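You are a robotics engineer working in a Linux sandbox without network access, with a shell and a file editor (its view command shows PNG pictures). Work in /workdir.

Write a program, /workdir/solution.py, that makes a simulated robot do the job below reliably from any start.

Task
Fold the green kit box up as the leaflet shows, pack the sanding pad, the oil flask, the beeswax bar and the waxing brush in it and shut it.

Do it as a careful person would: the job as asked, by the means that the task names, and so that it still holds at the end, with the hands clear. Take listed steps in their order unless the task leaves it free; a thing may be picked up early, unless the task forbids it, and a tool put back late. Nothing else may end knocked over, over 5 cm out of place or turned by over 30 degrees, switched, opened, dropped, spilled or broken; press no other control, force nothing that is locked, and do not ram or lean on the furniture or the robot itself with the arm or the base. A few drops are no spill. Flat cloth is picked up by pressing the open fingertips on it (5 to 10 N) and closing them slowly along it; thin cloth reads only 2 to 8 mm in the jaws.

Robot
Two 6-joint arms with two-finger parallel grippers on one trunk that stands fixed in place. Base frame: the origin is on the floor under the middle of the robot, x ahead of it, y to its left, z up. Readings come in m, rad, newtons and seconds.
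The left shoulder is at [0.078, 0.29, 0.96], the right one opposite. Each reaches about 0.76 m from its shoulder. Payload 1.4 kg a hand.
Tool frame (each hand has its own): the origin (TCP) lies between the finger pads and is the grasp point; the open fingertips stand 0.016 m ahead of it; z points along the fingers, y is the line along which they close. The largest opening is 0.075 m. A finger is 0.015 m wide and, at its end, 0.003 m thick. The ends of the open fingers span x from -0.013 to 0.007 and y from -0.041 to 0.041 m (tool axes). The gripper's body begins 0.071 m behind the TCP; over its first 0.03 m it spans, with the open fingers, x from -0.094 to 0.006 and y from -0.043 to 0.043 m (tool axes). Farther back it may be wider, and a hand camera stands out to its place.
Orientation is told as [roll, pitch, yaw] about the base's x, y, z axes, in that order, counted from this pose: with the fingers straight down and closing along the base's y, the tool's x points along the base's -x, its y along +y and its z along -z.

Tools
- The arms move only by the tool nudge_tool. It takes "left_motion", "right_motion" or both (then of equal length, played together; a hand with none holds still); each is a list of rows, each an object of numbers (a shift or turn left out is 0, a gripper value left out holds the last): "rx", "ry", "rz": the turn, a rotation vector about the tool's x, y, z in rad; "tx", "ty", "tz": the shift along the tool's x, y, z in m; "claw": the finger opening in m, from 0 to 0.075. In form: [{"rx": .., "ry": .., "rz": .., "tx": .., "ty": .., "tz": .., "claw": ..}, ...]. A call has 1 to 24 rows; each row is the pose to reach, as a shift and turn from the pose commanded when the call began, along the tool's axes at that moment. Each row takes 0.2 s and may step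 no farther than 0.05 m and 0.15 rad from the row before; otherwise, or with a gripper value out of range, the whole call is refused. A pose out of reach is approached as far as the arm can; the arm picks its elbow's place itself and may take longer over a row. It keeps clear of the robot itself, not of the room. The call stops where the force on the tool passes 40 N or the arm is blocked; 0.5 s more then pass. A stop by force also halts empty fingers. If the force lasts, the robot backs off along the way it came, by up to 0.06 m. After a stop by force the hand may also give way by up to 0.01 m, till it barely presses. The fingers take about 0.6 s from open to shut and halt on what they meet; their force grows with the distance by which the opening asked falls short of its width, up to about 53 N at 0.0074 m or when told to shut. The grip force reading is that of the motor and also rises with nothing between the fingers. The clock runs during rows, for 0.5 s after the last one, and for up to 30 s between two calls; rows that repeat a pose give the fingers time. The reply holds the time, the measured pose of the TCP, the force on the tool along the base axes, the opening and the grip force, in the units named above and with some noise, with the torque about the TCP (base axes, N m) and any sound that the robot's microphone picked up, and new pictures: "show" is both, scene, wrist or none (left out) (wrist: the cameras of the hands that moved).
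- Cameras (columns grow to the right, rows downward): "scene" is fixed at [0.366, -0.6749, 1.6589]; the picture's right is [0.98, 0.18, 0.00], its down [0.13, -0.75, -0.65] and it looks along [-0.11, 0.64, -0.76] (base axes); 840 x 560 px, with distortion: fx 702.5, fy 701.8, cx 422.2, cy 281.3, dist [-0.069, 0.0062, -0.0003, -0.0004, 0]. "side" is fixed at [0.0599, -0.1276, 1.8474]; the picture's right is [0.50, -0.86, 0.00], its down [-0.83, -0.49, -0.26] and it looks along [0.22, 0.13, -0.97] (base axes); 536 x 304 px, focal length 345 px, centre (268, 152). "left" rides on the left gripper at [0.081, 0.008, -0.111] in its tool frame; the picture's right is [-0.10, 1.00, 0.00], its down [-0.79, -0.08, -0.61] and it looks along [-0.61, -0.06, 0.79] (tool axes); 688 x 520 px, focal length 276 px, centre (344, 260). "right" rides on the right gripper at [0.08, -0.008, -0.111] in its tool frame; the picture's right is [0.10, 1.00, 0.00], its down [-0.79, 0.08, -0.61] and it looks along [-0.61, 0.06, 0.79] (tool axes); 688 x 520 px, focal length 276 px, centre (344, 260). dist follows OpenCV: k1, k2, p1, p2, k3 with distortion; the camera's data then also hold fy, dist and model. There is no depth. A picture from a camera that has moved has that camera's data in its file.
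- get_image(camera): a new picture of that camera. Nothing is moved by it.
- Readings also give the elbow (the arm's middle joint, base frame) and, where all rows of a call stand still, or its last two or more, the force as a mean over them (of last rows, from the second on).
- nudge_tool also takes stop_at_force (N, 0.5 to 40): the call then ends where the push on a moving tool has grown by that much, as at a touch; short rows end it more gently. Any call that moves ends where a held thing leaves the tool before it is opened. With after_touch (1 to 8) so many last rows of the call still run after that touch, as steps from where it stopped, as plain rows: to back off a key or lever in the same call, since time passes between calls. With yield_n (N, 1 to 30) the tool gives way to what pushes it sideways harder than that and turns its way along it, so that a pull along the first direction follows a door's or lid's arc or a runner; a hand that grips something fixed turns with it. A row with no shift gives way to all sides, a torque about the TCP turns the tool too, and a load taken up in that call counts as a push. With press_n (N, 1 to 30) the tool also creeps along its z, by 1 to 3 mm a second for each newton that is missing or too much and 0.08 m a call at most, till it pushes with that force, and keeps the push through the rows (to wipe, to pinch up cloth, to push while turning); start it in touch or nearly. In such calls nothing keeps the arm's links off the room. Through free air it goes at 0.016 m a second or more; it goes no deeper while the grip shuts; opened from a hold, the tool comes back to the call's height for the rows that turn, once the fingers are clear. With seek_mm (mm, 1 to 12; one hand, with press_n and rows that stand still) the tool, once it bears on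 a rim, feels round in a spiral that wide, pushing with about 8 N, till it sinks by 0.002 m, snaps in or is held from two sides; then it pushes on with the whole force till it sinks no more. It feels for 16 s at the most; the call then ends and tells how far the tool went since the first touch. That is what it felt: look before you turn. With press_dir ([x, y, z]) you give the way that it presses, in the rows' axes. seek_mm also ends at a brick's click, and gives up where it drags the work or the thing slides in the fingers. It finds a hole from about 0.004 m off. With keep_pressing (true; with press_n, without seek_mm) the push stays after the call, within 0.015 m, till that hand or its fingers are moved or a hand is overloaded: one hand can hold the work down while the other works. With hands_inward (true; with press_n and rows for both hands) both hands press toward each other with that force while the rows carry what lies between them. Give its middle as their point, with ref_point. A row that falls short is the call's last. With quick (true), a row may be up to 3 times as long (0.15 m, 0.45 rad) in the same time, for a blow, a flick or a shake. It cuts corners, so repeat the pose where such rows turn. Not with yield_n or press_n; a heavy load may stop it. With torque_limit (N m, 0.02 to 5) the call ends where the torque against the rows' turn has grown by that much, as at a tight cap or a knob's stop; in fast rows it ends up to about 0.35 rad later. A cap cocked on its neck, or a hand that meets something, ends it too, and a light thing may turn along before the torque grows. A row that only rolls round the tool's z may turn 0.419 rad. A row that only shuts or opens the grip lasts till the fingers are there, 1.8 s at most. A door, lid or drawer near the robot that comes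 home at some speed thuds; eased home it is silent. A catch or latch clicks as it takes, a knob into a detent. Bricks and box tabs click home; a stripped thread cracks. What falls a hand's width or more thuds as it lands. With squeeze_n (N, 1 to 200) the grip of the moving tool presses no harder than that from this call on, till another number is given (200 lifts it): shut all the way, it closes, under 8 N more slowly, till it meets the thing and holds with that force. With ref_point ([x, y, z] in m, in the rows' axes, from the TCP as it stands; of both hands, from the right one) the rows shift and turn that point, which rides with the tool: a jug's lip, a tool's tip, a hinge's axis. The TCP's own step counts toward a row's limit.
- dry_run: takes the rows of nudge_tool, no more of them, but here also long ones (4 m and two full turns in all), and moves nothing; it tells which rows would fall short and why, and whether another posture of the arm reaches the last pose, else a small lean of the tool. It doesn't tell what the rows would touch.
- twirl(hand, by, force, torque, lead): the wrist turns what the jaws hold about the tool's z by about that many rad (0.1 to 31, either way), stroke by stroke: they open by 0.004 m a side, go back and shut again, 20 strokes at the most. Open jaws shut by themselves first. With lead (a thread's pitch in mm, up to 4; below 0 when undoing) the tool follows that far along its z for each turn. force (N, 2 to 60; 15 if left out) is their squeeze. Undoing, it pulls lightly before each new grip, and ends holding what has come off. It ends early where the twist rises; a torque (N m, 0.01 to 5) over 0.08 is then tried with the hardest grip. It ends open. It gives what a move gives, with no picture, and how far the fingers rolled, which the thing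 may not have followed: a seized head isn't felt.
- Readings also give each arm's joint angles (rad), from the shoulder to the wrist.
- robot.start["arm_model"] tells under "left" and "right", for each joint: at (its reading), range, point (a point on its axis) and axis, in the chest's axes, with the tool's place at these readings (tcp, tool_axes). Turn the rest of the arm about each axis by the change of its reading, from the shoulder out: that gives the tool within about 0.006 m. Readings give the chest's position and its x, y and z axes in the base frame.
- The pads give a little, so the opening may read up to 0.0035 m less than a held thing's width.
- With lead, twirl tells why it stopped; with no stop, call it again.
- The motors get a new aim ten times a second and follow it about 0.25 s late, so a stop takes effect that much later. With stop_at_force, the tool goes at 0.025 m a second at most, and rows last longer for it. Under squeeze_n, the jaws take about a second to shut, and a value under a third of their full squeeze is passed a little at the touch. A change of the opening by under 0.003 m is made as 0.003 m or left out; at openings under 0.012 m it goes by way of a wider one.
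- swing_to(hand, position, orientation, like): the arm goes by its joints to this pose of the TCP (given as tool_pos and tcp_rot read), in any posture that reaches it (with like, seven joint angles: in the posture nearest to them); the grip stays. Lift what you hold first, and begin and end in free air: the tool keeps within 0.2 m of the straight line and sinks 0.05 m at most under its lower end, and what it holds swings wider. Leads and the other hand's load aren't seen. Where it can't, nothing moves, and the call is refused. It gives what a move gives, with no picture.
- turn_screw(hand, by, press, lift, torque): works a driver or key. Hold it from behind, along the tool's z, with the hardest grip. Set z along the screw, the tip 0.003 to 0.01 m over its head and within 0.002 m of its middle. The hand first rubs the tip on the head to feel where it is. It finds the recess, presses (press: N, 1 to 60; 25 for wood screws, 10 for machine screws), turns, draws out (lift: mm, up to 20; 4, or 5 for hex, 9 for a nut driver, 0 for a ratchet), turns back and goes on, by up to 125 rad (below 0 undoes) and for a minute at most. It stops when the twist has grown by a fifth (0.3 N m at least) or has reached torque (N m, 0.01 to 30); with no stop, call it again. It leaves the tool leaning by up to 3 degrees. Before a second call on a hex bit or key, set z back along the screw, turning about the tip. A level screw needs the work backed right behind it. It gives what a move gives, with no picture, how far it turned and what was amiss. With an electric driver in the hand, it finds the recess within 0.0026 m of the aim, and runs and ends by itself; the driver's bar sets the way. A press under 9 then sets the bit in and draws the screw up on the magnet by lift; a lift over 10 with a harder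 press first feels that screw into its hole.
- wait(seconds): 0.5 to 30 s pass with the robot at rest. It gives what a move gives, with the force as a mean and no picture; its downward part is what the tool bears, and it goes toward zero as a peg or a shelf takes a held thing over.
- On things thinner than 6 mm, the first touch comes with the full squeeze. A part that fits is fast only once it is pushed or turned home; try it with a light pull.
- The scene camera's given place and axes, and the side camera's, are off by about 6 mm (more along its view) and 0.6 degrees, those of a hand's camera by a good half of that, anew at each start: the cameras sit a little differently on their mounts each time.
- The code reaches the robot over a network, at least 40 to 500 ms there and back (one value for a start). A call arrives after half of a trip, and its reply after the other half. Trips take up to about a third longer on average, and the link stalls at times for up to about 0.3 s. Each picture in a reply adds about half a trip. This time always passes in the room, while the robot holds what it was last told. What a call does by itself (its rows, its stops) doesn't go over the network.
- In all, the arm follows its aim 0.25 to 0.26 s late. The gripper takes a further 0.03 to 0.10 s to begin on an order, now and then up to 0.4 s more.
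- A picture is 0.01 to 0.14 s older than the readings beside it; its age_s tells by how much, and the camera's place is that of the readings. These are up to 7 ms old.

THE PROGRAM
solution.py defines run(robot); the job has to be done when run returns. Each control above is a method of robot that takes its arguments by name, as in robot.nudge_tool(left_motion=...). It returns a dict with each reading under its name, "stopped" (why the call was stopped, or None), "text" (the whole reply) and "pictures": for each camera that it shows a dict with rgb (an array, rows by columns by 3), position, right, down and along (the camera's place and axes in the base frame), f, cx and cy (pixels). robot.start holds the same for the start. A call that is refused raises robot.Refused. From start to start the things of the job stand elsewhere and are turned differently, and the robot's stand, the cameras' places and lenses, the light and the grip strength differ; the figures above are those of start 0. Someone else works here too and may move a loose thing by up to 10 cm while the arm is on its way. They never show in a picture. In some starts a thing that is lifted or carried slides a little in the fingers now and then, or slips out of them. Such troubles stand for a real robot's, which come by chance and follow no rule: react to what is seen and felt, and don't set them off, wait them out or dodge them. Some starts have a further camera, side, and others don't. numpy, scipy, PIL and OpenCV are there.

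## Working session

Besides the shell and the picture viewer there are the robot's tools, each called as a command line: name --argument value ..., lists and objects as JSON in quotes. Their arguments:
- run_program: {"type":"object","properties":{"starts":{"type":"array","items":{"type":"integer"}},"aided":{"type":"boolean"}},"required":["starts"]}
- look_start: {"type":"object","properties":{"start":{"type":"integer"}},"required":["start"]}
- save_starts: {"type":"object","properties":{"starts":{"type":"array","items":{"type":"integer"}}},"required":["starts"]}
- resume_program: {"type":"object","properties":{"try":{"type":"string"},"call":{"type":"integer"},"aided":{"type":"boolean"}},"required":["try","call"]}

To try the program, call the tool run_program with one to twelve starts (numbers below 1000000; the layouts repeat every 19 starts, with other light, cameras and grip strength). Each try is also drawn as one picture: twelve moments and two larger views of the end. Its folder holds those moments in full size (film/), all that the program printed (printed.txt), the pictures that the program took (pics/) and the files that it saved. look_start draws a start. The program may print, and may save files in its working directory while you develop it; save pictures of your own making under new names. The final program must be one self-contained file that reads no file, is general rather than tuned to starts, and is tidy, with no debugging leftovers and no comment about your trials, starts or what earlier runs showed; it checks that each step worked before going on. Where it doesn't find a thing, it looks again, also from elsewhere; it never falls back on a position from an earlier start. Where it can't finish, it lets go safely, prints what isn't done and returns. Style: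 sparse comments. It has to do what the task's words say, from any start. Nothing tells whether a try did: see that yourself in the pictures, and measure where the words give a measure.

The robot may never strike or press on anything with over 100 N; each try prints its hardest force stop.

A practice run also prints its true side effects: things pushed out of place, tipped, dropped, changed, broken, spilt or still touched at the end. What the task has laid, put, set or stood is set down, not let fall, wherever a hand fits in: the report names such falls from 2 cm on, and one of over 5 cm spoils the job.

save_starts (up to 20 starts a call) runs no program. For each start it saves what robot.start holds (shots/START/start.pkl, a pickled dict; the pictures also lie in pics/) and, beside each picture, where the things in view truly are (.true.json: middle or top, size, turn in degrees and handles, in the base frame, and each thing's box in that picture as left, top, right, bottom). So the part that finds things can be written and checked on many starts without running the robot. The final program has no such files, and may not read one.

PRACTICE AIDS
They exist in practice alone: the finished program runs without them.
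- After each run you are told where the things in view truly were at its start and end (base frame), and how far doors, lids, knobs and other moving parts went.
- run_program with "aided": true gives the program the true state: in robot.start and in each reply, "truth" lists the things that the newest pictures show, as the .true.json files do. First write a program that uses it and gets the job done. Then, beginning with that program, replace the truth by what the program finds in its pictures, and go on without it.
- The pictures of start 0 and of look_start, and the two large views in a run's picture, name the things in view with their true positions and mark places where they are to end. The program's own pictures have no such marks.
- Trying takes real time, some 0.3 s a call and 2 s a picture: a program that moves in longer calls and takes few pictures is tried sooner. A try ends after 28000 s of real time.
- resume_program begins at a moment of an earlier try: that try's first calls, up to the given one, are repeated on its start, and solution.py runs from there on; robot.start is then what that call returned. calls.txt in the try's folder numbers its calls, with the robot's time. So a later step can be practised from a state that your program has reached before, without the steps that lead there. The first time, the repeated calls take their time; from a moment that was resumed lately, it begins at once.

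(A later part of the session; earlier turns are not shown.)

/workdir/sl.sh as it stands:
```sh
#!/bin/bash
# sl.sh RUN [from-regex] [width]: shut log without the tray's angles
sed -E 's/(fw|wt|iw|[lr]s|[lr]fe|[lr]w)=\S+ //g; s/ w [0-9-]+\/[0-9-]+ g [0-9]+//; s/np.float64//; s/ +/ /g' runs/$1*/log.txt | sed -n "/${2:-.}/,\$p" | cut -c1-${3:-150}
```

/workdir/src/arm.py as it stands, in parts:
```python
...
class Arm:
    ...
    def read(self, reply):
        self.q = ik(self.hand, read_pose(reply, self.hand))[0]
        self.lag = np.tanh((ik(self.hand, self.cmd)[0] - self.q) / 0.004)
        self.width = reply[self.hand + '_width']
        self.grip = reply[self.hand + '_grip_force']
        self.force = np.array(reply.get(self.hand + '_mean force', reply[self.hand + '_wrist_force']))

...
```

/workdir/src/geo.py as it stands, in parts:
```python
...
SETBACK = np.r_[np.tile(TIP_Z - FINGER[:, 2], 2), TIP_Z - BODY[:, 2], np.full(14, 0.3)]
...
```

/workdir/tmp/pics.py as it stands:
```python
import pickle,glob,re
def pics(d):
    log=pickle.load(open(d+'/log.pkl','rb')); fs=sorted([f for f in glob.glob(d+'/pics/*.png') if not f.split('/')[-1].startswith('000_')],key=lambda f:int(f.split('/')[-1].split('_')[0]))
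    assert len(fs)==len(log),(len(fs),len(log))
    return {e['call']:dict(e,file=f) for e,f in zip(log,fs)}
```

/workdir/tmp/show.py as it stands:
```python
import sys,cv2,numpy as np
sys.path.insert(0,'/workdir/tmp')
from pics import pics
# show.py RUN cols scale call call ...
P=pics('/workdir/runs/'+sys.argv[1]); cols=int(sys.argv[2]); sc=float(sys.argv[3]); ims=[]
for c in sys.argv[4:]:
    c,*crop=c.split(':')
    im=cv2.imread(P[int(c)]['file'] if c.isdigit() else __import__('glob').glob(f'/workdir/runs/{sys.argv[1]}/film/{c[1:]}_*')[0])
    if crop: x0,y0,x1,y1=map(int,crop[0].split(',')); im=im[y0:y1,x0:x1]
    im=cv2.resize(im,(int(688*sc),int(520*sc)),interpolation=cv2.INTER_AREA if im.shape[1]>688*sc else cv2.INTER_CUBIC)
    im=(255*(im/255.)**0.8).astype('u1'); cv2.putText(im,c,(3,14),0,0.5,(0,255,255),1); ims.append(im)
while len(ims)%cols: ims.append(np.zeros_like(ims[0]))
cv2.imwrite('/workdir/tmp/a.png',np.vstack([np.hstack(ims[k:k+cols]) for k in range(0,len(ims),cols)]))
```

```bash
cd /workdir && cat > tmp/sh.sh <<'E'
#!/bin/bash
# first shut attempt's tuck phase, compact
./sl.sh $1 'MARK packed' 170 | awk '/look scene/{n++} 1' | grep -E "^ [0-9]+ . .*(fl:[0-9]+ |li:9[0-9]).*err|^=>|SETBACK|shut the|tuck|look scene" | sed -E 's/ load \[[^]]*\]//; s/lbe=\S+ //; s/rbe=\S+ //; s/\[ +/[/g' | head -${2:-34}
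E
chmod +x tmp/sh.sh; for s in 75 57; do echo == $s; tmp/sh.sh 051_start$s 44; done
```

```text
== 75
=> 637 bw=18 fl=52 | 0.382 0.150 179 || m 7 v0 pose [-5.3 -4.3] -0.1 
=> 639 bw=18 fl=52 | 0.382 0.150 179 || m 6 v0 pose [-5. -4.6] -0.1 
r shut the lid (0, 50, 0, 180, 23) cost 0.0 reach 0.0 {'arm': -23}
l tuck (0, 45, 0, 0) cost 0.1
 668 look scene left 0.89 [0.2 -2.5 0.3] pose [-4.4 -11.8] -1.4 li:60/52 lw:83/87 lbe:85/90 rbe:84/90
 671 l bw:88 li:63 fl:62 err [-0.6 2.4 -4.2] bw=90 li=52 fl=85 | 0.381 0.161 180
 672 l bw:88 li:63 fl:74 err [-0.6 -0.1 -4.8] bw=90 li=51 fl=94 | 0.381 0.162 180
 673 l bw:88 li:63 fl:86 err [-0.9 -3.7 -3.9] bw=90 li=49 fl=105 | 0.381 0.164 180
 674 l bw:88 li:63 fl:97 err [-1.1 -8.2 -3.1] bw=90 li=48 fl=119 | 0.381 0.168 180
 675 l bw:88 li:63 fl:109 err [-1.2 -13.2 -1.8] bw=90 li=47 fl=133 | 0.380 0.169 180
 677 look scene left 0.79 [0.5 -1.8 0.4] pose [-3.8 -18.9] -1.1 li:61/47 fl:109/133 lw:83/87 lbe:85/90 rbe:84/90
 678 r bw:88 fl:51 err [0.8 8.9 1.9] bw=90 li=48 fl=136 | 0.379 0.171 -180
 679 r bw:88 fl:51 err [0.2 11.2 2.9] bw=90 li=48 fl=139 | 0.379 0.175 180
 680 r bw:88 li:66 fl:51 err [-0. 11.2 2.4] bw=90 li=52 fl=141 | 0.379 0.175 180
 681 r bw:88 li:68 fl:51 err [-0.3 11.8 3.2] bw=90 li=54 fl=144 | 0.379 0.176 180
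 682 r bw:88 li:71 fl:51 err [-0.3 12.1 3.1] bw=90 li=57 fl=146 | 0.379 0.177 180
 683 r bw:88 li:74 fl:51 err [-0.3 11.7 3.7] bw=90 li=60 fl=148 | 0.379 0.177 180
 684 r bw:88 li:77 fl:51 err [-0.7 11.9 4.2] bw=90 li=62 fl=147 | 0.379 0.178 180
 685 r bw:88 li:79 fl:51 err [-1. 11.1 6.2] bw=90 li=63 fl=145 | 0.379 0.178 179
 687 r bw:88 li:94 fl:51 err [-2.2 5.8 -3.1] bw=88 li=92 fl=-44 | 0.379 0.175 179
=> 703 bw=50 li=49 fl=-8 | 0.377 0.170 179 || m 0 v0 pose [-3.3 -5.4] -0.7 bw:83/50 li:0/49 fl:55/-8 lw:83/88 rw:93/89 BADEST
r shut the lid (0, 50, 0, 180, 23) cost 0.1 reach 0.0 {}
l tuck (0, 45, 0, 90) cost 0.3
 712 look scene side 0.88 pose [-4.4 -5.3] -0.0 bw:81/50 li:-2/49 fl:55/-8 rw:93/89
 727 look scene left 0.13 [0.6 -0.3 0.2] pose [-6.4 -24.3] -4.0 bw:88/76 li:60/55 fl:55/-8 lbe:87/118 rw:93/85 rbe:87/105
 730 l fl:66 err [-1.3 0. -2.5] bw=75 li=56 fl=-8 | 0.379 0.190 -177
 731 l fl:77 err [-2.7 -2.4 -4.1] bw=76 li=56 fl=-8 | 0.379 0.190 -177
 732 l fl:87 err [-3.8 -3.1 -4. ] bw=79 li=56 fl=-8 | 0.379 0.190 -177
 733 l fl:98 err [-4.8 -6.5 -2.6] bw=83 li=55 fl=-8 | 0.379 0.190 -177
 734 l fl:109 err [-6.4 -10.3 -0.5] bw=83 li=55 fl=-8 | 0.379 0.190 -177
 736 look scene left 0.00 [0.5 -0.3 0.1] pose [-6.4 -25.3] -4.0 bw:88/83 li:60/55 fl:109/-8 rw:93/86
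 737 r fl:55 err [6. 18.2 23.4] bw=82 li=55 fl=-8 | 0.379 0.191 -177
 738 r li:63 fl:55 err [7.2 14.5 20.1] bw=79 li=56 fl=-8 | 0.379 0.191 -177
 739 r li:66 fl:55 err [6.8 17.5 19.1] bw=82 li=56 fl=-8 | 0.379 0.191 -177
 740 r li:69 fl:55 err [6.6 20.1 18.6] bw=85 li=56 fl=-8 | 0.379 0.191 -177
 741 r li:73 fl:55 err [6.6 22.3 18.2] bw=87 li=56 fl=-8 | 0.379 0.191 -177
 742 r li:76 fl:55 err [6.6 24.3 18.1] bw=89 li=58 fl=-8 | 0.379 0.191 -177
 743 r li:79 fl:55 err [6.6 24.8 17.5] bw=89 li=60 fl=-8 | 0.379 0.191 -177
 744 r li:82 fl:55 err [6.8 25.6 17.1] bw=90 li=62 fl=-8 | 0.379 0.191 -177
 746 r li:94 fl:55 err [5.9 16.6 30.3] bw=84 li=68 fl=-8 | 0.379 0.191 -177
=> 762 bw=51 li=49 fl=-7 | 0.378 0.190 -177 || m 0 v0 pose [-3.9 -5.3] -0.8 bw:63/51 li:30/49 fl:55/-7 rw:93/87 BADEST
r shut the lid (0, 50, 0, 180, 23) cost 0.8 reach 0.1 {'arm': -2}
l tuck (0, 45, 0, 0) cost 0.5
 771 look scene side 0.00 pose [-5.3 -4.4] -0.5 bw:64/53 li:32/62 fl:55/-7 rw:93/87
== 57
=> 761 bw=14 fl=50 | 0.379 0.193 178 || m 18 v0 pose [-9.8 0.8] -0.9 
=> 763 bw=14 fl=50 | 0.379 0.193 178 || m 8 v0 pose [-9.6 0.7] -0.9 
r shut the lid (0, 50, 0, 180, 23) cost 0.0 reach 0.0 {'arm': -62}
l tuck (0, 45, 0, 0) cost 0.1
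 792 look scene left 0.69 [5.7 -13.7 -0.1] pose [-10.1 0.3] -0.5 bw:86/91 li:58/40 lbe:85/93 rbe:84/93
 795 l fl:60 err [-1.3 -0.8 -3.3] bw=90 li=40 fl=50 | 0.376 0.221 179
 796 l fl:72 err [-0.8 -2.7 -5.1] bw=90 li=33 fl=50 | 0.376 0.231 180
 797 l fl:85 err [-2.4 -5.5 -5.7] bw=90 li=32 fl=50 | 0.375 0.234 180
 798 l fl:97 err [-3.3 -8.1 -3.3] bw=90 li=34 fl=50 | 0.375 0.234 179
 799 l fl:109 err [-4.4 -10.7 -2.6] bw=90 li=34 fl=45 | 0.375 0.234 179
 801 look scene left 0.55 [-0. -0.5 -0.7] pose [-8.1 -26.7] -0.5 bw:86/90 li:58/34 fl:109/45 lbe:85/90 rbe:84/90
 802 r li:60 fl:48 err [0.5 11.3 9.3] bw=90 li=34 fl=46 | 0.375 0.234 179
 803 r li:64 fl:48 err [0.5 8.8 10.1] bw=90 li=34 fl=46 | 0.375 0.234 179
 804 r li:67 fl:48 err [0.3 8.3 10.7] bw=90 li=37 fl=49 | 0.375 0.235 179
 805 r li:71 fl:48 err [-0.1 7.6 12.3] bw=90 li=39 fl=54 | 0.376 0.235 179
 806 r li:75 fl:48 err [0.1 6.2 14.1] bw=90 li=40 fl=61 | 0.376 0.236 179
 807 r li:79 fl:48 err [0.6 7.8 16.7] bw=90 li=40 fl=73 | 0.376 0.239 179
 808 r li:82 fl:48 err [1.6 10.9 19.9] bw=90 li=40 fl=85 | 0.377 0.244 179
 809 r li:86 fl:48 err [1.8 11.3 23.2] bw=90 li=40 fl=90 | 0.377 0.244 179
 811 r li:94 fl:48 err [2.8 4.5 29.4] bw=90 li=40 fl=51 | 0.377 0.244 179
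=> 827 bw=46 li=20 fl=50 | 0.377 0.247 179 || m 0 v0 pose [-8.6 0.3] -0.5 bw:53/46 li:10/20 fl:55/50 
 838 look scene left 0.96 [-0.8 -1.3 0. ] pose [-9.5 1.1] -0.1 bw:51/46 li:13/20 fl:55/50
r shut the lid (0, 50, -15, 180, 23) cost 0.5 reach 0.0 {}
l tuck (0, 35, -15, 90) cost 0.4
 847 r bw:58 fl:55 err [1.4 -0.6 1.5] bw=53 li=21 fl=50 | 0.375 0.156 -180
 848 r bw:64 fl:55 err [1.8 -0.2 2.3] bw=59 li=24 fl=50 | 0.375 0.156 -180
 849 r bw:71 li:19 fl:55 err [1.8 -0.1 1.5] bw=66 li=25 fl=50 | 0.375 0.156 -180
 850 r bw:77 li:21 fl:55 err [1.4 -0.3 2.7] bw=73 li=26 fl=50 | 0.375 0.156 -180
 851 r bw:84 li:22 fl:55 err [0.5 0.5 1. ] bw=80 li=26 fl=50 | 0.375 0.156 -180
 852 r bw:88 li:27 fl:55 err [-0.2 0. -0.2] bw=87 li=26 fl=50 | 0.375 0.156 -180
 853 r bw:88 li:35 fl:55 err [0.2 0.8 0. ] bw=90 li=29 fl=50 | 0.375 0.156 -180
 854 r bw:88 li:43 fl:55 err [0.2 1.3 0.7] bw=90 li=36 fl=50 | 0.375 0.156 -180
 855 r bw:88 li:52 fl:55 err [0.1 -3.1 1.7] bw=90 li=40 fl=50 | 0.375 0.156 -180
 856 r bw:88 li:60 fl:55 err [0.5 -6.2 7.7] bw=91 li=40 fl=50 | 0.375 0.157 -180
 857 r bw:88 li:60 fl:55 err [-0.2 -5.9 7.3] bw=91 li=40 fl=50 | 0.375 0.157 -180
 862 look scene left 0.53 [-0.9 -0.7 0.2] pose [-9.4 -11.8] -1.1 li:60/40 lbe:87/92 rbe:86/92
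 863 l fl:55 err [-1.4 0.2 -0.6] bw=90 li=40 fl=50 | 0.374 0.167 -179
 864 l fl:55 err [-0.2 -0.3 0.8] bw=90 li=40 fl=50 | 0.374 0.167 -179
 865 r fl:55 err [0.4 2.1 10.2] bw=90 li=39 fl=50 | 0.375 0.168 -179
 865 l fl:66 err [-0.5 -0.5 -2.7] bw=90 li=39 fl=50 | 0.375 0.168 -179
 866 r fl:55 err [1.3 3.9 10. ] bw=90 li=37 fl=50 | 0.375 0.170 -179
 866 l fl:77 err [-1.5 -1.8 -3.3] bw=90 li=37 fl=50 | 0.375 0.170 -179
 867 r fl:55 err [-0.8 10.1 7.5] bw=90 li=39 fl=50 | 0.373 0.175 -179
 867 l fl:87 err [-2. -4.8 -3.7] bw=90 li=39 fl=50 | 0.373 0.175 -179
```

```bash
cd /workdir && f() { sed -n '/MARK packed/,$p' runs/051_start$1/log.txt | sed -E 's/(fw|wt|iw|[lr]fe)=\S+ //g; s/ w [0-9-]+\/[0-9-]+ g [0-9]+//; s/np.float64//; s/ +/ /g; s/\[ /[/g' | sed -n "$2" | cut -c1-170; }; f 57 '1,2p;12,42p'; echo; f 75 '1,2p;14,38p'
```

```text
MARK packed 759 t 1202.6 bw=14 fl=50 ls=89 lw=80 lbe=84 rs=89 rw=88 rbe=83 | 0.379 0.193 178
ITEMS ('pad', array([42., 23., 12.])) ('flask', array([-41., 22., 12.])) ('bar', array([33., -32., 12.])) ('brush', array([-38., -31., 12.]))
 772 r bw:21 err [1.3 0.3 -0.3] load [-0.5 -1.4 0.5] bw=22 fl=50 ls=89 lw=80 lbe=84 rs=89 rw=88 rbe=83 | 0.379 0.193 178
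 773 r bw:28 err [1. 1.1 0.5] load [0.2 -1.1 1.4] bw=29 li=4 fl=50 ls=89 lw=80 lbe=84 rs=89 rw=88 rbe=83 | 0.379 0.193 178
 774 r bw:36 li:5 err [0.5 1.9 1.4] load [-0.1 -1.6 1.4] bw=38 li=4 fl=50 ls=89 lw=80 lbe=84 rs=89 rw=88 rbe=83 | 0.379 0.193 178
 775 r bw:44 li:6 err [0.7 -0.5 -0.6] load [-0.2 -0.9 0.9] bw=44 li=5 fl=50 ls=89 lw=80 lbe=84 rs=89 rw=88 rbe=83 | 0.379 0.193 178
 776 r bw:52 li:7 err [1.9 1.4 4.6] load [-0.5 -1.1 0.3] bw=54 li=6 fl=50 ls=89 lw=80 lbe=84 rs=89 rw=88 rbe=83 | 0.379 0.193 178
 777 r bw:60 li:8 err [1.6 -1. 1.5] load [0.1 0. 0.1] bw=61 li=7 fl=50 ls=89 lw=80 lbe=84 rs=89 rw=88 rbe=83 | 0.379 0.193 178
 778 r bw:67 li:9 err [1.4 -1.5 2.6] load [0. 0.4 -0.3] bw=68 li=8 fl=50 ls=89 lw=80 lbe=84 rs=89 rw=88 rbe=83 | 0.379 0.193 178
 779 r bw:75 li:10 err [1.4 -0.2 3.5] load [0.1 0.7 -0.5] bw=77 li=9 fl=50 ls=89 lw=80 lbe=89 rs=89 rw=88 rbe=83 | 0.379 0.193 178
 780 r bw:83 li:11 err [1.5 0.8 3.3] load [0.1 0.7 -0.2] bw=85 li=9 fl=50 ls=89 lw=80 lbe=89 rs=89 rw=88 rbe=89 | 0.379 0.193 178
 781 r bw:88 li:15 err [1. 0.2 2.1] load [0. 0.7 -0.2] bw=90 li=10 fl=50 ls=89 lw=80 lbe=90 rs=89 rw=88 rbe=90 | 0.379 0.193 178
 782 r bw:88 li:24 err [0.6 -2.3 -0. ] load [0.5 2.2 -0.5] bw=90 li=17 fl=50 ls=89 lw=80 lbe=90 rs=89 rw=88 rbe=90 | 0.379 0.193 178
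 783 r bw:88 li:33 err [1.4 -2.8 -1.5] load [0. 2.2 -0.9] bw=90 li=26 fl=50 ls=89 lw=80 lbe=90 rs=89 rw=88 rbe=90 | 0.379 0.193 178
 784 r bw:88 li:42 err [1.3 -1.6 -1.9] load [-0.1 1.7 -1.4] bw=90 li=36 fl=50 ls=89 lw=80 lbe=90 rs=89 rw=88 rbe=90 | 0.379 0.193 178
 785 r bw:88 li:51 err [1.1 -5.5 0.3] load [0.5 4.2 -3.7] bw=90 li=40 fl=50 ls=89 lw=80 lbe=90 rs=89 rw=88 rbe=90 | 0.379 0.193 178
 786 r bw:88 li:60 err [1.9 -9. 6.2] load [1.1 7.7 -6.9] bw=91 li=40 fl=50 ls=89 lw=80 lbe=92 rs=89 rw=88 rbe=92 | 0.380 0.195 178
 787 r bw:88 li:60 err [1.6 -8.7 5.5] load [1.2 8.8 -9.1] bw=91 li=40 fl=50 ls=89 lw=80 lbe=93 rs=89 rw=88 rbe=93 | 0.380 0.195 178
 792 look scene left 0.69 [5.7 -13.7 -0.1] pose [-10.1 0.3] -0.5 bw:86/91 li:58/40 lbe:85/93 rbe:84/93
 793 l err [-1.3 0.1 -1.6] load [0.1 0.7 1. ] bw=91 li=40 fl=50 ls=89 lw=80 lbe=93 rs=89 rw=88 rbe=93 | 0.377 0.207 179
 794 l err [-1.2 -0.4 1.5] load [0.7 0.7 0.6] bw=91 li=40 fl=50 ls=89 lw=80 lbe=93 rs=89 rw=88 rbe=93 | 0.377 0.207 179
 795 r li:60 err [1.4 2.7 8.1] load [0.6 0.7 -2.6] bw=90 li=40 fl=50 ls=89 lw=80 lbe=90 rs=89 rw=88 rbe=90 | 0.376 0.221 179
 795 l fl:60 err [-1.3 -0.8 -3.3] load [0.6 0.9 0.6] bw=90 li=40 fl=50 ls=89 lw=80 lbe=90 rs=89 rw=88 rbe=90 | 0.376 0.221 179
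 796 r li:60 err [2.2 10.2 10.5] load [0.3 0.1 -1.7] bw=90 li=33 fl=50 ls=89 lw=80 lbe=90 rs=89 rw=88 rbe=90 | 0.376 0.231 180
 796 l fl:72 err [-0.8 -2.7 -5.1] load [0.1 1.1 1.3] bw=90 li=33 fl=50 ls=89 lw=80 lbe=90 rs=89 rw=88 rbe=90 | 0.376 0.231 180
 797 r li:60 err [0.7 12.1 10.3] load [0.4 1. -1.8] bw=90 li=32 fl=50 ls=89 lw=80 lbe=90 rs=89 rw=88 rbe=90 | 0.375 0.234 180
 797 l fl:85 err [-2.4 -5.5 -5.7] load [0.2 0.5 0.5] bw=90 li=32 fl=50 ls=89 lw=80 lbe=90 rs=89 rw=88 rbe=90 | 0.375 0.234 180
 798 r li:60 err [0.5 12.8 8.6] load [0.1 1.2 -2.6] bw=90 li=34 fl=50 ls=89 lw=80 lbe=90 rs=89 rw=88 rbe=90 | 0.375 0.234 179
 798 l fl:97 err [-3.3 -8.1 -3.3] load [0.4 -0.7 0. ] bw=90 li=34 fl=50 ls=89 lw=80 lbe=90 rs=89 rw=88 rbe=90 | 0.375 0.234 179
 799 r li:60 err [-0.2 11.2 7.1] load [0.1 2. -4.9] bw=90 li=34 fl=45 ls=89 lw=80 lbe=90 rs=89 rw=88 rbe=90 | 0.375 0.234 179
 799 l fl:109 err [-4.4 -10.7 -2.6] load [-0.1 -1.4 0.4] bw=90 li=34 fl=45 ls=89 lw=80 lbe=90 rs=89 rw=88 rbe=90 | 0.375 0.234 179
 801 look scene left 0.55 [-0. -0.5 -0.7] pose [-8.1 -26.7] -0.5 bw:86/90 li:58/34 fl:109/45 lbe:85/90 rbe:84/90
 802 r li:60 fl:48 err [0.5 11.3 9.3] load [0.1 1.5 -3.6] bw=90 li=34 fl=46 ls=89 lw=80 lbe=90 rs=89 rw=88 rbe=90 | 0.375 0.234 179

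MARK packed 635 t 1142.0 bw=18 fl=52 ls=89 lw=85 lbe=84 rs=89 rw=90 rbe=84 | 0.382 0.150 179
ITEMS ('pad', array([-44., 20., 12.])) ('flask', array([39., -28., 12.])) ('bar', array([-43., -29., 12.])) ('brush', array([39., 20., 12.]))
 650 r bw:40 li:4 err [-0.6 4.7 -1. ] load [0.3 -2.6 4.5] bw=42 li=3 fl=52 ls=89 lw=85 lbe=84 rs=89 rw=90 rbe=84 | 0.382 0.150 179
 651 r bw:47 li:5 err [-0.1 3.6 -2.4] load [-0. -2.3 4.1] bw=49 li=4 fl=52 ls=89 lw=85 lbe=84 rs=89 rw=90 rbe=84 | 0.382 0.150 179
 652 r bw:55 li:6 err [0.9 3.5 -2.6] load [0.4 -1.8 4.5] bw=57 li=5 fl=52 ls=89 lw=85 lbe=84 rs=89 rw=90 rbe=84 | 0.382 0.150 179
 653 r bw:62 li:7 err [-0. 3.3 -3.9] load [-0.2 -2.5 4.4] bw=65 li=6 fl=52 ls=89 lw=85 lbe=84 rs=89 rw=90 rbe=84 | 0.382 0.150 179
 654 r bw:70 li:9 err [0.7 1.4 -4.4] load [0.4 -1. 3.7] bw=72 li=6 fl=52 ls=89 lw=85 lbe=84 rs=89 rw=90 rbe=84 | 0.382 0.150 179
 655 r bw:78 li:10 err [0.7 1.2 -4.9] load [0. -1.2 3.5] bw=81 li=7 fl=52 ls=89 lw=85 lbe=84 rs=89 rw=90 rbe=84 | 0.382 0.150 179
 656 r bw:85 li:11 err [1.3 0.3 -5.3] load [-0.1 -0.7 3.3] bw=89 li=7 fl=52 ls=89 lw=85 lbe=90 rs=89 rw=90 rbe=90 | 0.382 0.150 179
 657 r bw:88 li:17 err [1.9 -3. -7.8] load [-0.2 0.4 3. ] bw=90 li=13 fl=52 ls=89 lw=85 lbe=90 rs=89 rw=90 rbe=90 | 0.382 0.150 179
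 658 r bw:88 li:25 err [1.5 -2.9 -8.3] load [0.2 1.1 2.5] bw=90 li=22 fl=52 ls=89 lw=85 lbe=90 rs=89 rw=90 rbe=90 | 0.382 0.150 179
 659 r bw:88 li:34 err [1.9 -3.1 -7.9] load [0.5 1.5 2.4] bw=90 li=32 fl=52 ls=89 lw=85 lbe=90 rs=89 rw=90 rbe=90 | 0.382 0.150 179
 660 r bw:88 li:43 err [1.8 -3.7 -8. ] load [0.9 1.9 2.5] bw=90 li=41 fl=52 ls=89 lw=85 lbe=90 rs=89 rw=90 rbe=90 | 0.382 0.150 179
 661 r bw:88 li:51 err [2.1 -6.1 -8.8] load [0.6 2.4 2.2] bw=90 li=50 fl=52 ls=89 lw=85 lbe=90 rs=89 rw=90 rbe=90 | 0.382 0.150 179
 662 r bw:88 li:60 err [1.9 -6.5 -5.4] load [0.9 3.1 1.7] bw=90 li=57 fl=52 ls=89 lw=85 lbe=90 rs=89 rw=90 rbe=90 | 0.382 0.150 179
 663 r bw:88 li:60 err [1.9 -6.5 -5.4] load [0.9 3.1 1.7] bw=90 li=57 fl=52 ls=89 lw=85 lbe=90 rs=89 rw=90 rbe=90 | 0.382 0.150 179
 668 look scene left 0.89 [0.2 -2.5 0.3] pose [-4.4 -11.8] -1.4 li:60/52 lw:83/87 lbe:85/90 rbe:84/90
 669 l bw:88 li:63 err [-1.1 5.7 -2.9] load [0.1 -1.7 -0.5] bw=90 li=51 fl=58 ls=89 lw=87 lbe=90 rs=89 rw=90 rbe=90 | 0.381 0.160 -180
 670 l bw:88 li:63 err [-0.7 3.2 -2.1] load [0.1 -1.9 0.1] bw=90 li=50 fl=71 ls=89 lw=87 lbe=90 rs=89 rw=90 rbe=90 | 0.381 0.160 180
 671 r bw:88 err [1.8 -1.6 -2.5] load [0.5 1.7 0.7] bw=90 li=52 fl=85 ls=89 lw=87 lbe=90 rs=89 rw=90 rbe=90 | 0.381 0.161 180
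 671 l bw:88 li:63 fl:62 err [-0.6 2.4 -4.2] load [0.2 -2.4 -0.1] bw=90 li=52 fl=85 ls=89 lw=87 lbe=90 rs=89 rw=90 rbe=90 | 0.381 0.161 180
 672 r bw:88 err [1.9 0.6 -0.5] load [0.4 2. 1.6] bw=90 li=51 fl=94 ls=89 lw=87 lbe=90 rs=89 rw=90 rbe=90 | 0.381 0.162 180
 672 l bw:88 li:63 fl:74 err [-0.6 -0.1 -4.8] load [-0.5 -1.9 0.7] bw=90 li=51 fl=94 ls=89 lw=87 lbe=90 rs=89 rw=90 rbe=90 | 0.381 0.162 180
 673 r bw:88 err [1.6 2.8 1.2] load [0.6 2.8 1.7] bw=90 li=49 fl=105 ls=89 lw=87 lbe=90 rs=89 rw=90 rbe=90 | 0.381 0.164 180
 673 l bw:88 li:63 fl:86 err [-0.9 -3.7 -3.9] load [0. -2.1 0.7] bw=90 li=49 fl=105 ls=89 lw=87 lbe=90 rs=89 rw=90 rbe=90 | 0.381 0.164 180
 674 r bw:88 err [1.5 6.3 1.9] load [0.3 2.3 1.3] bw=90 li=48 fl=119 ls=89 lw=87 lbe=90 rs=89 rw=90 rbe=90 | 0.381 0.168 180
 674 l bw:88 li:63 fl:97 err [-1.1 -8.2 -3.1] load [-0.2 -2. 1.3] bw=90 li=48 fl=119 ls=89 lw=87 lbe=90 rs=89 rw=90 rbe=90 | 0.381 0.168 180
```

```bash
cd /workdir && cat > tmp/ps2.py <<'E'
import sys,re,glob
for d in sorted(glob.glob(f'/workdir/runs/{sys.argv[1]}_*')):
    L=open(d+'/log.txt').read().split('\n')
    w=lambda m:'/'.join(re.search(rf' {k}=(-?\d+)',l).group(1) for l in L if l.startswith('MARK '+m) for k in ('lw','rw') if re.search(rf' {k}=(-?\d+)',l))
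    out=f"{d[-2:]} wings {w('wings')} {w('folded')} {w('packed')} "
    i=[k for k,l in enumerate(L) if 'shut the lid (' in l and l[1]==' ']
    if not i: print(out); continue
    S=L[i[0]:i[1] if len(i)>1 else None]; hand=S[0][0]; sg=1
    def st(l):
        g=lambda k:int((re.search(rf' {k}=(-?\d+)',l) or [0,0])[1]); m=re.search(r'\| (\S+) (\S+) (\S+)',l); e=re.search(r'err \[([^]]*)\]',l)
        return g('bw')+g('li'),g('fl'),float(m[2])*1000*(1 if abs(int(m[3]))>90 else -1),[round(float(x)) for x in e[1].split()]
    looks=[k for k,l in enumerate(S) if re.search(r'look scene (left|right) ',l)][:2]
    if len(looks)<2: print(out); continue
    rows=[(k,l.split()[1],st(l)) for k,l in enumerate(S) if ' err ' in l]
    a=[r for r in rows if r[0]<looks[0]][-1][2]; y0=a[2]
    def lk(k):
        p=re.search(r'pose \[([^]]*)\]',S[k])[1].split(); return round(float(p[1]))
    base=[re.search(r'pose \[([^]]*)\]',l)[1].split()[1] for l in S[:looks[0]] if 'pose [' in l][-1]
    b=[r for r in rows if r[0]>looks[0]][0][2]; c=[r for r in rows if r[0]<looks[1]][-2:]; e=[r for r in rows if r[1]!=hand][-1]; e0=[r for r in rows if r[0]==e[0]-1][0]
    print(out,f"| ajar {a[0]} -> {b[0]} slid {b[2]-y0:.0f} (seen err {lk(looks[0])-float(base):.0f}) | tucked {c[1][2][0]} fl {c[1][2][1]} slid {c[1][2][2]-y0:.0f} P{c[0][2][3][1:]} T{c[1][2][3][1:]} (err {lk(looks[1])-float(base):.0f}) | end {e[2][0]} fl {e[2][1]} slid {e[2][2]-y0:.0f} P{e0[2][3][1:]} T{e[2][3][1:]}")
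E
python3 tmp/ps2.py 051; python3 tmp/ps2.py 046 | cut -c1-32
```

```text
57 wings 86/88 80/88 80/88  | ajar 131 -> 131 slid 12 (seen err -1) | tucked 124 fl 45 slid 39 P[11, 7] T[-11, -3] (err -28) | end 66 fl 50 slid -38 P[0, 0] T[0, 0]
58 wings 90/91 90/91 90/91  | ajar 146 -> 142 slid 9 (seen err -3) | tucked 149 fl 125 slid 10 P[3, 0] T[-2, -4] (err -4) | end 168 fl 134 slid 16 P[12, 5] T[-5, 1]
59 wings 86/93 86/93 86/93  | ajar 146 -> 145 slid 1 (seen err -3) | tucked 149 fl 114 slid 0 P[2, 0] T[-3, -3] (err -2) | end 168 fl 122 slid 0 P[5, 2] T[-4, 4]
62 wings 92/89 92/89  
63 wings 94/88 94/88 94/88  | ajar 144 -> 144 slid 1 (seen err -1) | tucked 148 fl 118 slid 2 P[4, 0] T[-4, -1] (err -2) | end 166 fl 133 slid 3 P[7, 5] T[-9, 5]
64 wings 92/92 92/92 92/92  | ajar 145 -> 145 slid 1 (seen err 1) | tucked 145 fl 118 slid 3 P[4, 3] T[-6, 1] (err 2) | end 166 fl 128 slid 6 P[8, 4] T[-8, 6]
66 wings 89/92 89/92 89/92  | ajar 146 -> 142 slid 6 (seen err 0) | tucked 150 fl 108 slid 8 P[2, -2] T[0, -1] (err -2) | end 170 fl 124 slid 9 P[6, 3] T[-4, 4]
67 wings 93/93 90/92 90/92  | ajar 146 -> 147 slid 0 (seen err -0) | tucked 149 fl 113 slid 0 P[1, 1] T[-4, 0] (err -0) | end 168 fl 127 slid 1 P[5, 1] T[-5, 4]
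71 wings 94/89 94/89 94/89  | ajar 144 -> 145 slid 1 (seen err -1) | tucked 146 fl 120 slid 1 P[4, 2] T[-5, 1] (err -1) | end 165 fl 136 slid 8 P[12, 5] T[-8, 6]
73 wings 91/97 91/97 91/97  | ajar 146 -> 146 slid 1 (seen err -1) | tucked 146 fl 118 slid 1 P[4, 2] T[-6, 0] (err -1) | end 167 fl 128 slid 2 P[6, 2] T[-8, 4]
74 wings 90/89 90/89 90/89  | ajar 146 -> 146 slid 1 (seen err -1) | tucked 147 fl 117 slid 2 P[5, 2] T[-3, -2] (err 2) | end 162 fl 153 slid 17 P[15, 6] T[-10, 13]
75 wings 89/90 85/90 85/90  | ajar 147 -> 141 slid 10 (seen err -8) | tucked 137 fl 133 slid 19 P[7, 2] T[-13, -2] (err -15) | end 153 fl 145 slid 28 P[11, 6] T[-16, 11]
41 wings 86/86 86/86 86/86 
42 wings 91/92 91/92 91/92 
43 wings 92/91 88/91  
44 wings 90/89 90/89 90/89 
46 wings 92/94 92/94 92/94 
47 wings 87/89 87/89 87/89 
49 wings 92/92 92/92 92/92 
50 wings 95/92 85/92 85/92 
51 wings 92/86 92/86 92/86 
52 wings 91/94 91/94 91/94 
53 wings    
56 wings 87/87 87/87 87/87 
```

```bash
cd /workdir && sed -n '/MARK folded/,$p' runs/051_start62/log.txt | sed -E 's/(fw|wt|iw|[lr]fe|[lr]s|[lr]w|fl)=\S+ //g; s/ w [0-9-]+\/[0-9-]+ g [0-9]+//; s/np.float64//; s/ +/ /g; s/\[ /[/g; s/ load \[[^]]*\]//' | grep -v "SWING\| err \[" | cut -c1-175 | head -130
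```

```text
MARK folded 648 t 1112.1 bw=16 lbe=83 rbe=83 | 0.428 0.146 179
 649 see r pad [-1. -1.] -2 brush [-3. 1.] 1
 651 see r flask [-2. -1.] 0 bar [-3. -0.] -2
l carry waxing brush (270, -15, 0) [-109. 148.] (0, 0) cost 11.9
 655 see l
SETBACK the waxing brush is not where it was
 659 see l brush [0. 1.] 4
r carry beeswax bar (0, -40, 0) [-40. 22.] (0, 0) cost 4.2
 662 see r bar [-1. 0.] -2
 665 see r bar [-0. -1.] -5
 grip 34 25.5
 slip 4 fit 0.67 [-4.7 0.2 10.5]
 681 see r
r carry sanding pad (0, -22, 0) [-40. -31.] (0, 0) cost 1.9
 683 see r pad [-2. -2.] 0
 686 see r pad [-3. -1.] -1
 grip 38 25.0
 slip -0 fit 0.73 [-3. 0.5 10.7]
 702 see r
r carry oil flask (0, -22, 0) [40. -31.] (0, 13) cost 4.9
 704 see r flask [-2. -0.] 0
 707 see r flask [-3. -0.] 0
 grip 36 26.3
 slip 0 fit -0.14 [2.8 1. 11.3]
 723 see r flask [1. -2.] -1
l carry waxing brush (180, 12, 10) [40. 22.] (180, 13) cost 9.7
 TRAVEL left cost 16
 727 see l brush [-3. 1.] -1
 730 see l brush [-3. 4.] -2
 grip 30 23.7
 TRAVEL left cost 16
 slip -4 fit 0.64 [105. 284.8 16.8]
 742 look scene side 0.00 pose [40.3 233.8] -178.4 bw:16/26
 754 see l
l carry beeswax bar (270, 30, 0) [28. -340.] (180, 0) cost 15.7
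 758 see l bar [54. -362.] 2
SETBACK the beeswax bar has moved
 762 see l bar [54. -359.] 3
r carry sanding pad (270, -30, 0) [55. 141.] (0, 0) cost 19.2
 TRAVEL right cost 16
 766 see r
SETBACK the sanding pad is not where it was
 770 see r
 773 see l
 776 see r
 782 see l pad [-54. 282.] 1
l carry oil flask (0, 12, 10) [69. -379.] (0, 0) cost 18.0
 TRAVEL left cost 19
 784 see l flask [-134. -356.] 182
SETBACK the oil flask has moved
 788 see l flask [-135. -355.] 180
l carry beeswax bar (180, 0, 0) [40. -31.] (0, 0) cost 7.3
 TRAVEL left cost 17
 790 see l bar [53. -356.] 1
 793 see l bar [53. -355.] 2
SETBACK a finger has come down on the beeswax bar
 800 see l bar [53. -352.] 2
l carry oil flask (0, -22, 0) [-40. 22.] (180, 0) cost 0.5
 802 see l flask [-136. -353.] 182
 805 see l flask [-136. -351.] 182
 grip 45 24.3
 slip 0 fit 0.09 [-97. -44.1 16.9]
 815 look scene side 0.00 pose [-1.7 53.6] 177.5 bw:25/48 fl:47/68 lbe:82/86
SETBACK the box is not where it was
 slip 0 fit 0.10 [-44.5 16.9 11.4]
 823 look scene side 0.50 pose [-39. 12.] 14.0 bw:25/48 fl:47/67 lbe:82/86
 833 see l flask [36. -16.] -15 tilt 1
l carry sanding pad (0, -12, -10) [40. -31.] (180, 13) cost 8.8
 835 see l
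SETBACK the sanding pad is not where it was
 839 see l
 841 see l
 844 see r pad [-66. -191.] 9
r carry waxing brush (0, 0, 0) [-40. 22.] (0, 0) cost 2.3
 846 see r brush [-4. 366.] -9
 849 see r brush [-3. 380.] -8
 grip 27 25.1
 slip -0 fit 0.63 [-17.2 -394.1 6.1]
 859 look scene side 0.00 pose [-7.3 -384.4] 9.8 wt:85/81 bw:26/4 li:4/-2 fl:46/53
SETBACK a pose is out of reach
 slip -0 fit 0.63 [-5.2 -0.9 9.2]
 874 see r brush [5. 0.] -0
l carry sanding pad (180, 0, 10) [-60. -13.] (0, 0) cost 12.4
 TRAVEL left cost 16
 877 see l pad [-14. -14.] 80
SETBACK the sanding pad has moved
 881 see l pad [2. -3.] 0
r carry oil flask (0, -12, 0) [-0. -45.] (0, 13) cost 4.7
 884 see r
SETBACK the oil flask is not where it was
 888 see r
 890 see r
 892 see r
 898 see l flask [-2. 4.] 1
l carry waxing brush (180, 0, 0) [-20. -45.] (180, 0) cost 3.7
 902 see l brush [2. 1.] 1
 905 see l brush [2. 2.] 1
 grip 27 25.9
 slip -2 fit 0.65 [-0.1 2.7 13.6]
 917 look scene side 0.73 pose [-9.5 -0.5] -0.7 wt:85/81 bw:20/4 li:5/-2 fl:45/53
 925 see l brush [-1. -3.] 0
l carry oil flask (0, -12, -10) [40. 35.] (0, 0) cost 10.9
 927 see l flask [-1. -1.] 1
 930 see l flask [-1. -1.] 3
 grip 49 25.0
 slip 0 fit 0.13 [7.5 9.3 13.1]
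 940 look scene side 0.21 pose [-2.7 14.3] -1.7 wt:85/79 iw:95/101 bw:20/9 li:6/-2 fl:44/53
SETBACK the box is not where it was
 slip 0 fit 0.13 [-99.2 -267.7 16.2]
 948 look scene side 0.41 pose [-14. -174.] -180.0 wt:85/79 iw:95/102 bw:20/9 li:6/-2 fl:44/53
SETBACK the box is not where it was
 TRAVEL left cost 16
 slip 2 fit 0.16 [-122.4 -274.1 15.4]
 956 look scene side 0.61 pose [0.7 -190.3] 173.5 wt:85/79 iw:95/102 bw:21/9 li:5/-2 fl:44/53
 964 see l
l carry beeswax bar (180, -22, -10) [-40. -31.] (0, 0) cost 14.1
 TRAVEL left cost 16
 966 see l
SETBACK the beeswax bar is not where it was
 970 see l
 972 see l
 975 see r
 981 see l
 984 see r
 986 see r
 988 see r
 990 see r
 992 see r
 995 see r
 997 see r
```

```bash
cd /workdir && sed -n '/ 723 see/,/ 754 see/p' runs/051_start62/log.txt | sed -E 's/(fw|wt|iw|[lr]fe|[lr]s|[lr]w|fl)=\S+ //g; s/ w [0-9-]+\/[0-9-]+ g [0-9]+//; s/np.float64//; s/ +/ /g; s/\[ /[/g' | cut -c1-175; python3 - <<'E'
import sys; sys.path.insert(0,'/workdir/tmp')
from pics import pics
P=pics('/workdir/runs/051_start62'); print([(c,e['cam']) for c,e in P.items() if 715<c<760])
E
```

```text
 723 see r flask [1. -2.] -1
l carry waxing brush (180, 12, 10) [40. 22.] (180, 13) cost 9.7
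 TRAVEL left cost 16
 727 see l brush [-3. 1.] -1
 728 l err [-2.8 3.3 -6.9] load [0.3 -0.2 -0.1] bw=8 li=-2 lbe=83 rbe=78 | 0.429 0.149 179
 729 l err [-1.3 1. 1.8] load [0.8 -0.9 -1.3] bw=10 li=-2 lbe=83 rbe=78 | 0.429 0.149 179
 730 see l brush [-3. 4.] -2
 731 l err [0.1 -1.1 5.2] load [1.4 -1.7 -2.5] bw=9 li=-2 lbe=83 rbe=78 | 0.429 0.149 179
 732 l err [-0.4 0.5 2.4] load [0.9 -1.2 -2.2] bw=6 li=-2 lbe=83 rbe=78 | 0.429 0.149 179
 733 l err [-0.9 1.8 -1. ] load [1.1 -1.6 -2.4] bw=4 li=-3 lbe=83 rbe=78 | 0.429 0.150 179
 733 l err [-0.9 1.8 -1. ] load [1.1 -1.6 -2.4] bw=4 li=-3 lbe=83 rbe=78 | 0.429 0.150 179
 grip 30 23.7
 TRAVEL left cost 16
 slip -4 fit 0.64 [105. 284.8 16.8]
 742 look scene side 0.00 pose [40.3 233.8] -178.4 bw:16/26
 747 l err [2.9 3.4 -0.3] load [0.3 -0.9 1.3] bw=19 li=2 lbe=83 rbe=84 | 0.412 0.158 -180
 748 l err [-0.1 1.1 1.1] load [0.1 -0.4 0.9] bw=14 lbe=83 rbe=84 | 0.412 0.167 -179
 749 l err [-0. 0.2 0.4] load [0.4 -0.7 1.2] bw=8 lbe=83 rbe=84 | 0.412 0.172 -179
 750 l err [-0.2 0.1 1.2] load [0.2 -0.6 0.8] bw=5 lbe=83 rbe=84 | 0.412 0.173 -179
 751 l err [-0.4 0.2 0.4] load [0.4 -0.7 0.9] bw=4 lbe=83 rbe=84 | 0.412 0.174 -179
 751 l err [-0.4 0.2 0.4] load [0.4 -0.7 0.9] bw=4 lbe=83 rbe=84 | 0.412 0.174 -179
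 754 see l
[(723, 'right'), (727, 'left'), (730, 'left'), (740, 'left'), (741, 'scene'), (742, 'side'), (743, 'scene'), (744, 'side'), (754, 'left'), (758, 'left')]
```

```bash
cd /workdir && python3 tmp/show.py 051_start62 3 0.72 723 727 730 740 741 754
```

```text
(no output)
```

View /workdir/tmp/a.png

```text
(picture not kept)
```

```bash
cd /workdir && sed -n '/^class Sight/,$p' src/eye.py
```

```text
class Sight:
    """One running estimate of both arms' calibration, the fixed cameras' mounts, and the box's pose and folds."""
    PARTS = {'left': slice(0, 22), 'right': slice(22, 44), 'scene': slice(44, 50), 'side': slice(50, 56)}
    BOX = 56
    tipped = False

    def __init__(self, arms, pictures):
        self.arms = arms
        self.mounts = {name: cam_pose(data) for name, data in pictures.items() if name not in HANDS}
        self.lenses = {hand: Lens(hand, pictures[hand]) for hand in HANDS}
        self.x = np.r_[PRIOR_MEAN, PRIOR_MEAN, np.zeros(12 + 2 + len(NAMES))]
        self.cov = np.diag(np.r_[PRIOR_SD, PRIOR_SD, ([0.008] * 3 + [0.006, 0.006, 0.012]) * 2, 0.02, 0.02, 0.06, np.full(len(NAMES) - 1, 0.1)] ** 2)
        self.known = None, None
        for hand in HANDS:
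            arms[hand].x = self.x[self.PARTS[hand]]

    @property
    def box(self):
        key = np.r_[self.x[self.BOX:], self.tipped]
        if not np.array_equal(self.known[0], key):
            self.known = key, box_at(key[:-1], self.tipped)
        return self.known[1]

    def expect(self, angles, doubt=3.0):
        for name, angle in angles.items():
            i = self.BOX + 2 + NAMES.index(name)
            self.x[i], self.cov[i], self.cov[:, i] = angle, 0, 0
            self.cov[i, i] = doubt ** 2

    def doubt(self, names, by):
        i = [self.BOX + 2 + NAMES.index(name) for name in names]
        self.cov[i, i] += by ** 2

    def loosen(self, shift):
        """Allows for the box having shifted by about so much, and its loose panels having stirred."""
        angles = self.box.angles
        self.doubt([name for name in NAMES if name not in LOCKED and any(angles[link] > 5 for link in lineage(name))], min(3, 400 * shift))
        self.cov[self.BOX:self.BOX + 3, self.BOX:self.BOX + 3] += np.diag([1, 1, 50]) * shift ** 2

    def drift(self, hand):
        """A new posture brings errors of its own."""
        i = self.PARTS[hand].start + np.arange(10, 16)
        self.cov[i, i] += np.repeat([0.0006, 0.0005], 3) ** 2

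    def camera(self, name, x=None):
        x = (self.x if x is None else x)[self.PARTS[name]]
        if name not in HANDS:
            return self.mounts[name] @ twist(x)
        arm = self.arms[name]
        return arm.true_pose(arm.q, arm.lag, x) @ arm.camera_mount(x)

    def slopes(self, name, measure):
        base = measure(self.x)
        out = np.zeros((len(base), len(self.x)))
        for i in np.arange(len(self.x))[self.PARTS[name]]:
            out[:, i] = (measure(self.x + 1e-5 * (np.arange(len(self.x)) == i)) - base) / 1e-5
        return out

    def prepare(self, name, data):
        picture, C = Picture(name, data), self.camera(name)
        for hand, arm in self.arms.items():
            spheres = arm_spheres(hand, arm.pose, arm.width, arm.q)
            picture.hide(C, spheres[SETBACK < 0.1] if hand == name else spheres, 0.005 if hand == name else 0.015)
        picture.greenness = np.clip(2 * picture.green / GREEN - 1, -1, 1) * picture.clear
        picture.pose, picture.pixel = C, np.linalg.norm(self.box.pose[:3, 3] - C[:3, 3]) / picture.focal[0]
        picture.shake = 0.4 + 0.4 * np.linalg.norm(self.arms[name].strain) if name in HANDS else 0.05 + 0.4 * (self.box.angles['front wall'] > 45)
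        return picture

    def see_fingers(self, picture):
        arm = self.arms[picture.camera]
        for side in (1, -1) if arm.width > 0.03 else (0,) if arm.width < 0.001 else ():
            def pixel(x):
                return picture.project(arm.camera_mount(x[self.PARTS[arm.hand]]), [APEX + [0, side * (arm.width / 2 + APEX_Y), 0]])[0]
            uv = fingertip(picture, pixel(self.x))
            if uv is not None:
                H, miss = self.slopes(arm.hand, pixel), uv - pixel(self.x)
                weight = np.linalg.inv(H @ self.cov @ H.T + np.eye(2))
                if miss @ weight @ miss < 14:
                    self.x += self.cov @ H.T @ weight @ miss
                    self.cov -= self.cov @ H.T @ weight @ H @ self.cov

    def fit(self, picture, panels=None, commit=True):
        """Lays the box's edges onto the picture; where most of them are found there, the estimate takes that up."""
        C0 = self.camera(picture.camera)

        def offset(x):
            D = inv(C0) @ self.camera(picture.camera, x)
            return np.r_[logm(D[:3, :3]), D[:3, 3]]
        H = np.vstack([self.slopes(picture.camera, offset), np.eye(len(self.x))[self.BOX:]])
        prior = H @ self.cov @ H.T
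        prior[:6, :6] += np.diag(np.repeat([0.004, 0.001], 3) * picture.shake) ** 2
        z, info = np.zeros(len(H)), np.linalg.inv(prior)
        for scale in 3 * 0.62 ** np.arange(8):
            C, box = C0 @ twist(z), box_at(self.x[self.BOX:] + z[6:], self.tipped)
            pts, uv, across, owner = visible_edges(picture, C, box, panels)
            if len(pts) < 15:
                return 0.0
            J = edge_slopes(picture, C, box, pts, across, owner, self.tipped)
            reach = np.clip(scale * np.sqrt(((J @ prior) * J).sum(1)), 3, 60)
            miss = find_edges(picture, uv, across, reach)
            ok = np.isfinite(miss)
            noise = 1.0 + 0.0005 * picture.focal[0] / ((pts[ok] - C[:3, 3]) @ C[:3, 2])
            goal = miss[ok] + J[ok] @ z
            for width in (0.6, 0.3, 0.2):
                weight = 1 / (noise ** 2 + (0.3 * reach[ok]) ** 2) / (1 + ((goal - J[ok] @ z) / (width * reach[ok] + 0.5 * noise)) ** 2) ** 2
                cov = np.linalg.inv(info + (J[ok].T * weight) @ J[ok])
                z = cov @ (J[ok].T * weight) @ goal
        found = (np.abs(goal - J[ok] @ z) < noise).sum() / len(pts)
        picture.view = inv(box_at(self.x[self.BOX:] + z[6:], self.tipped).pose) @ C0 @ twist(z)
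        if found > 0.6 and commit:
            gain = self.cov @ H.T @ info
            self.x += gain @ z
            self.cov -= gain @ (prior - cov) @ gain.T
            self.cov = (self.cov + self.cov.T) / 2
        return found

    def aligned(self, pictures, names):
        """The pictures in which the box is found by the panels that these folds don't move."""
        still = [name for name in NAMES if not set(names) & set(lineage(name))]
        return [picture for picture in pictures if self.fit(picture, still, commit=False) > 0.6]

    def decide(self, pictures, guesses):
        """Takes up the guess at some folds that the pictures bear out best, and tells by how much it beats any that is unlike it."""
        box = self.box
        angles = np.array([list(guess.values()) for guess in guesses])
        scores = np.array([sum(support(picture, box.folded(guess)) for picture in pictures) for guess in guesses])
        best = np.argmax(scores - np.minimum(2, np.abs(angles - [box.angles[name] for name in guesses[0]]).sum(1) / 15))
        self.expect(guesses[best], 2.5)
        return scores[best] - scores[np.abs((angles - angles[best]).sum(1)) > 10].max()

    def match_outline(self, pictures, guesses):
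        """Takes up the guess at some folds, and the pose near by, with which the box covers the green in the pictures best."""
        angles, start = self.box.angles, self.x[self.BOX:self.BOX + 3].copy()

        def score(pose, guess):
            box = Box(frame(expm(EZ * pose[2]), (*pose[:2], TABLE)), {**angles, **guess})
            return sum(coverage(picture, box) for picture in pictures) - 0.2 * np.linalg.norm((pose - start)[:2]) ** 2

        def settled(guess, pose, scales):
            best = score(pose, guess)
            for scale in scales:
                for step in np.vstack([np.eye(3), -np.eye(3)]) * [0.001, 0.001, 0.007] * scale:
                    while (trial := score(pose + step, guess)) > best:
                        best, pose = trial, pose + step
            return best, guess, pose

        ranked = sorted(guesses, key=lambda guess: -score(start, guess))
        _, guess, pose = max((settled(guess, start, (20, 8)) for guess in ranked[:4] + guesses[::-5]), key=lambda trial: trial[0])
        ranked = sorted(guesses, key=lambda guess: -score(pose, guess))
        _, guess, pose = max((settled(guess, pose, (4, 4, 1.5)) for guess in ranked[:4]), key=lambda trial: trial[0])
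        self.x[self.BOX:self.BOX + 3] = pose
        self.expect(guess, 4)
        self.loosen(0.004)

    def locate(self, pictures):
        """Searches the whole table for the box, folded as it is thought to be."""
        cell, pad = 0.005, 70
        xs, ys = np.arange(-pad, 110 + pad) * cell + 0.15, np.arange(-pad, 170 + pad) * cell - 0.3
        box = self.box.moved(np.eye(4))
        pts = np.vstack([apply(box.frames[name], [(x, y, 0) for x in np.arange(p.low[0] + 0.004, p.high[0], 0.02) for y in np.arange(p.low[1] + 0.004, p.high[1], 0.02)
                                                 if within(p.outline, (x, y))]) for name, p in PANELS.items()])
        level = np.round(pts[:, 2] / 0.015).astype(int)
        layers = {}
        for k in set(level):
            grid = np.stack(np.meshgrid(xs, ys, [TABLE + CARD + 0.015 * k], indexing='ij'), -1).reshape(-1, 3)
            votes = [sample(np.clip(picture.green / GREEN - 1, -1, 0.5) * picture.clear, picture.project(C, grid)) * (0.4 if picture.camera in HANDS else 1)
                     for picture, C in pictures]
            layers[k] = sum(votes).reshape(len(xs), len(ys))
        best = (-np.inf,)
        for yaw in rad(np.arange(0, 360, 3)):
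            cells = np.round(pts @ expm(EZ * yaw).T / cell).astype(int) + pad
            score = sum(layers[k][i:i + 110, j:j + 170] for k, (i, j, _) in zip(level, cells))
            i, j = np.unravel_index(score.argmax(), score.shape)
            best = max(best, (score[i, j], xs[pad + i], ys[pad + j], yaw))
        self.x[self.BOX:self.BOX + 3] = best[1:]
        self.loosen(0.012)


APEX, APEX_Y = np.array([0.004, 0, TIP_Z]), 0.0024
```

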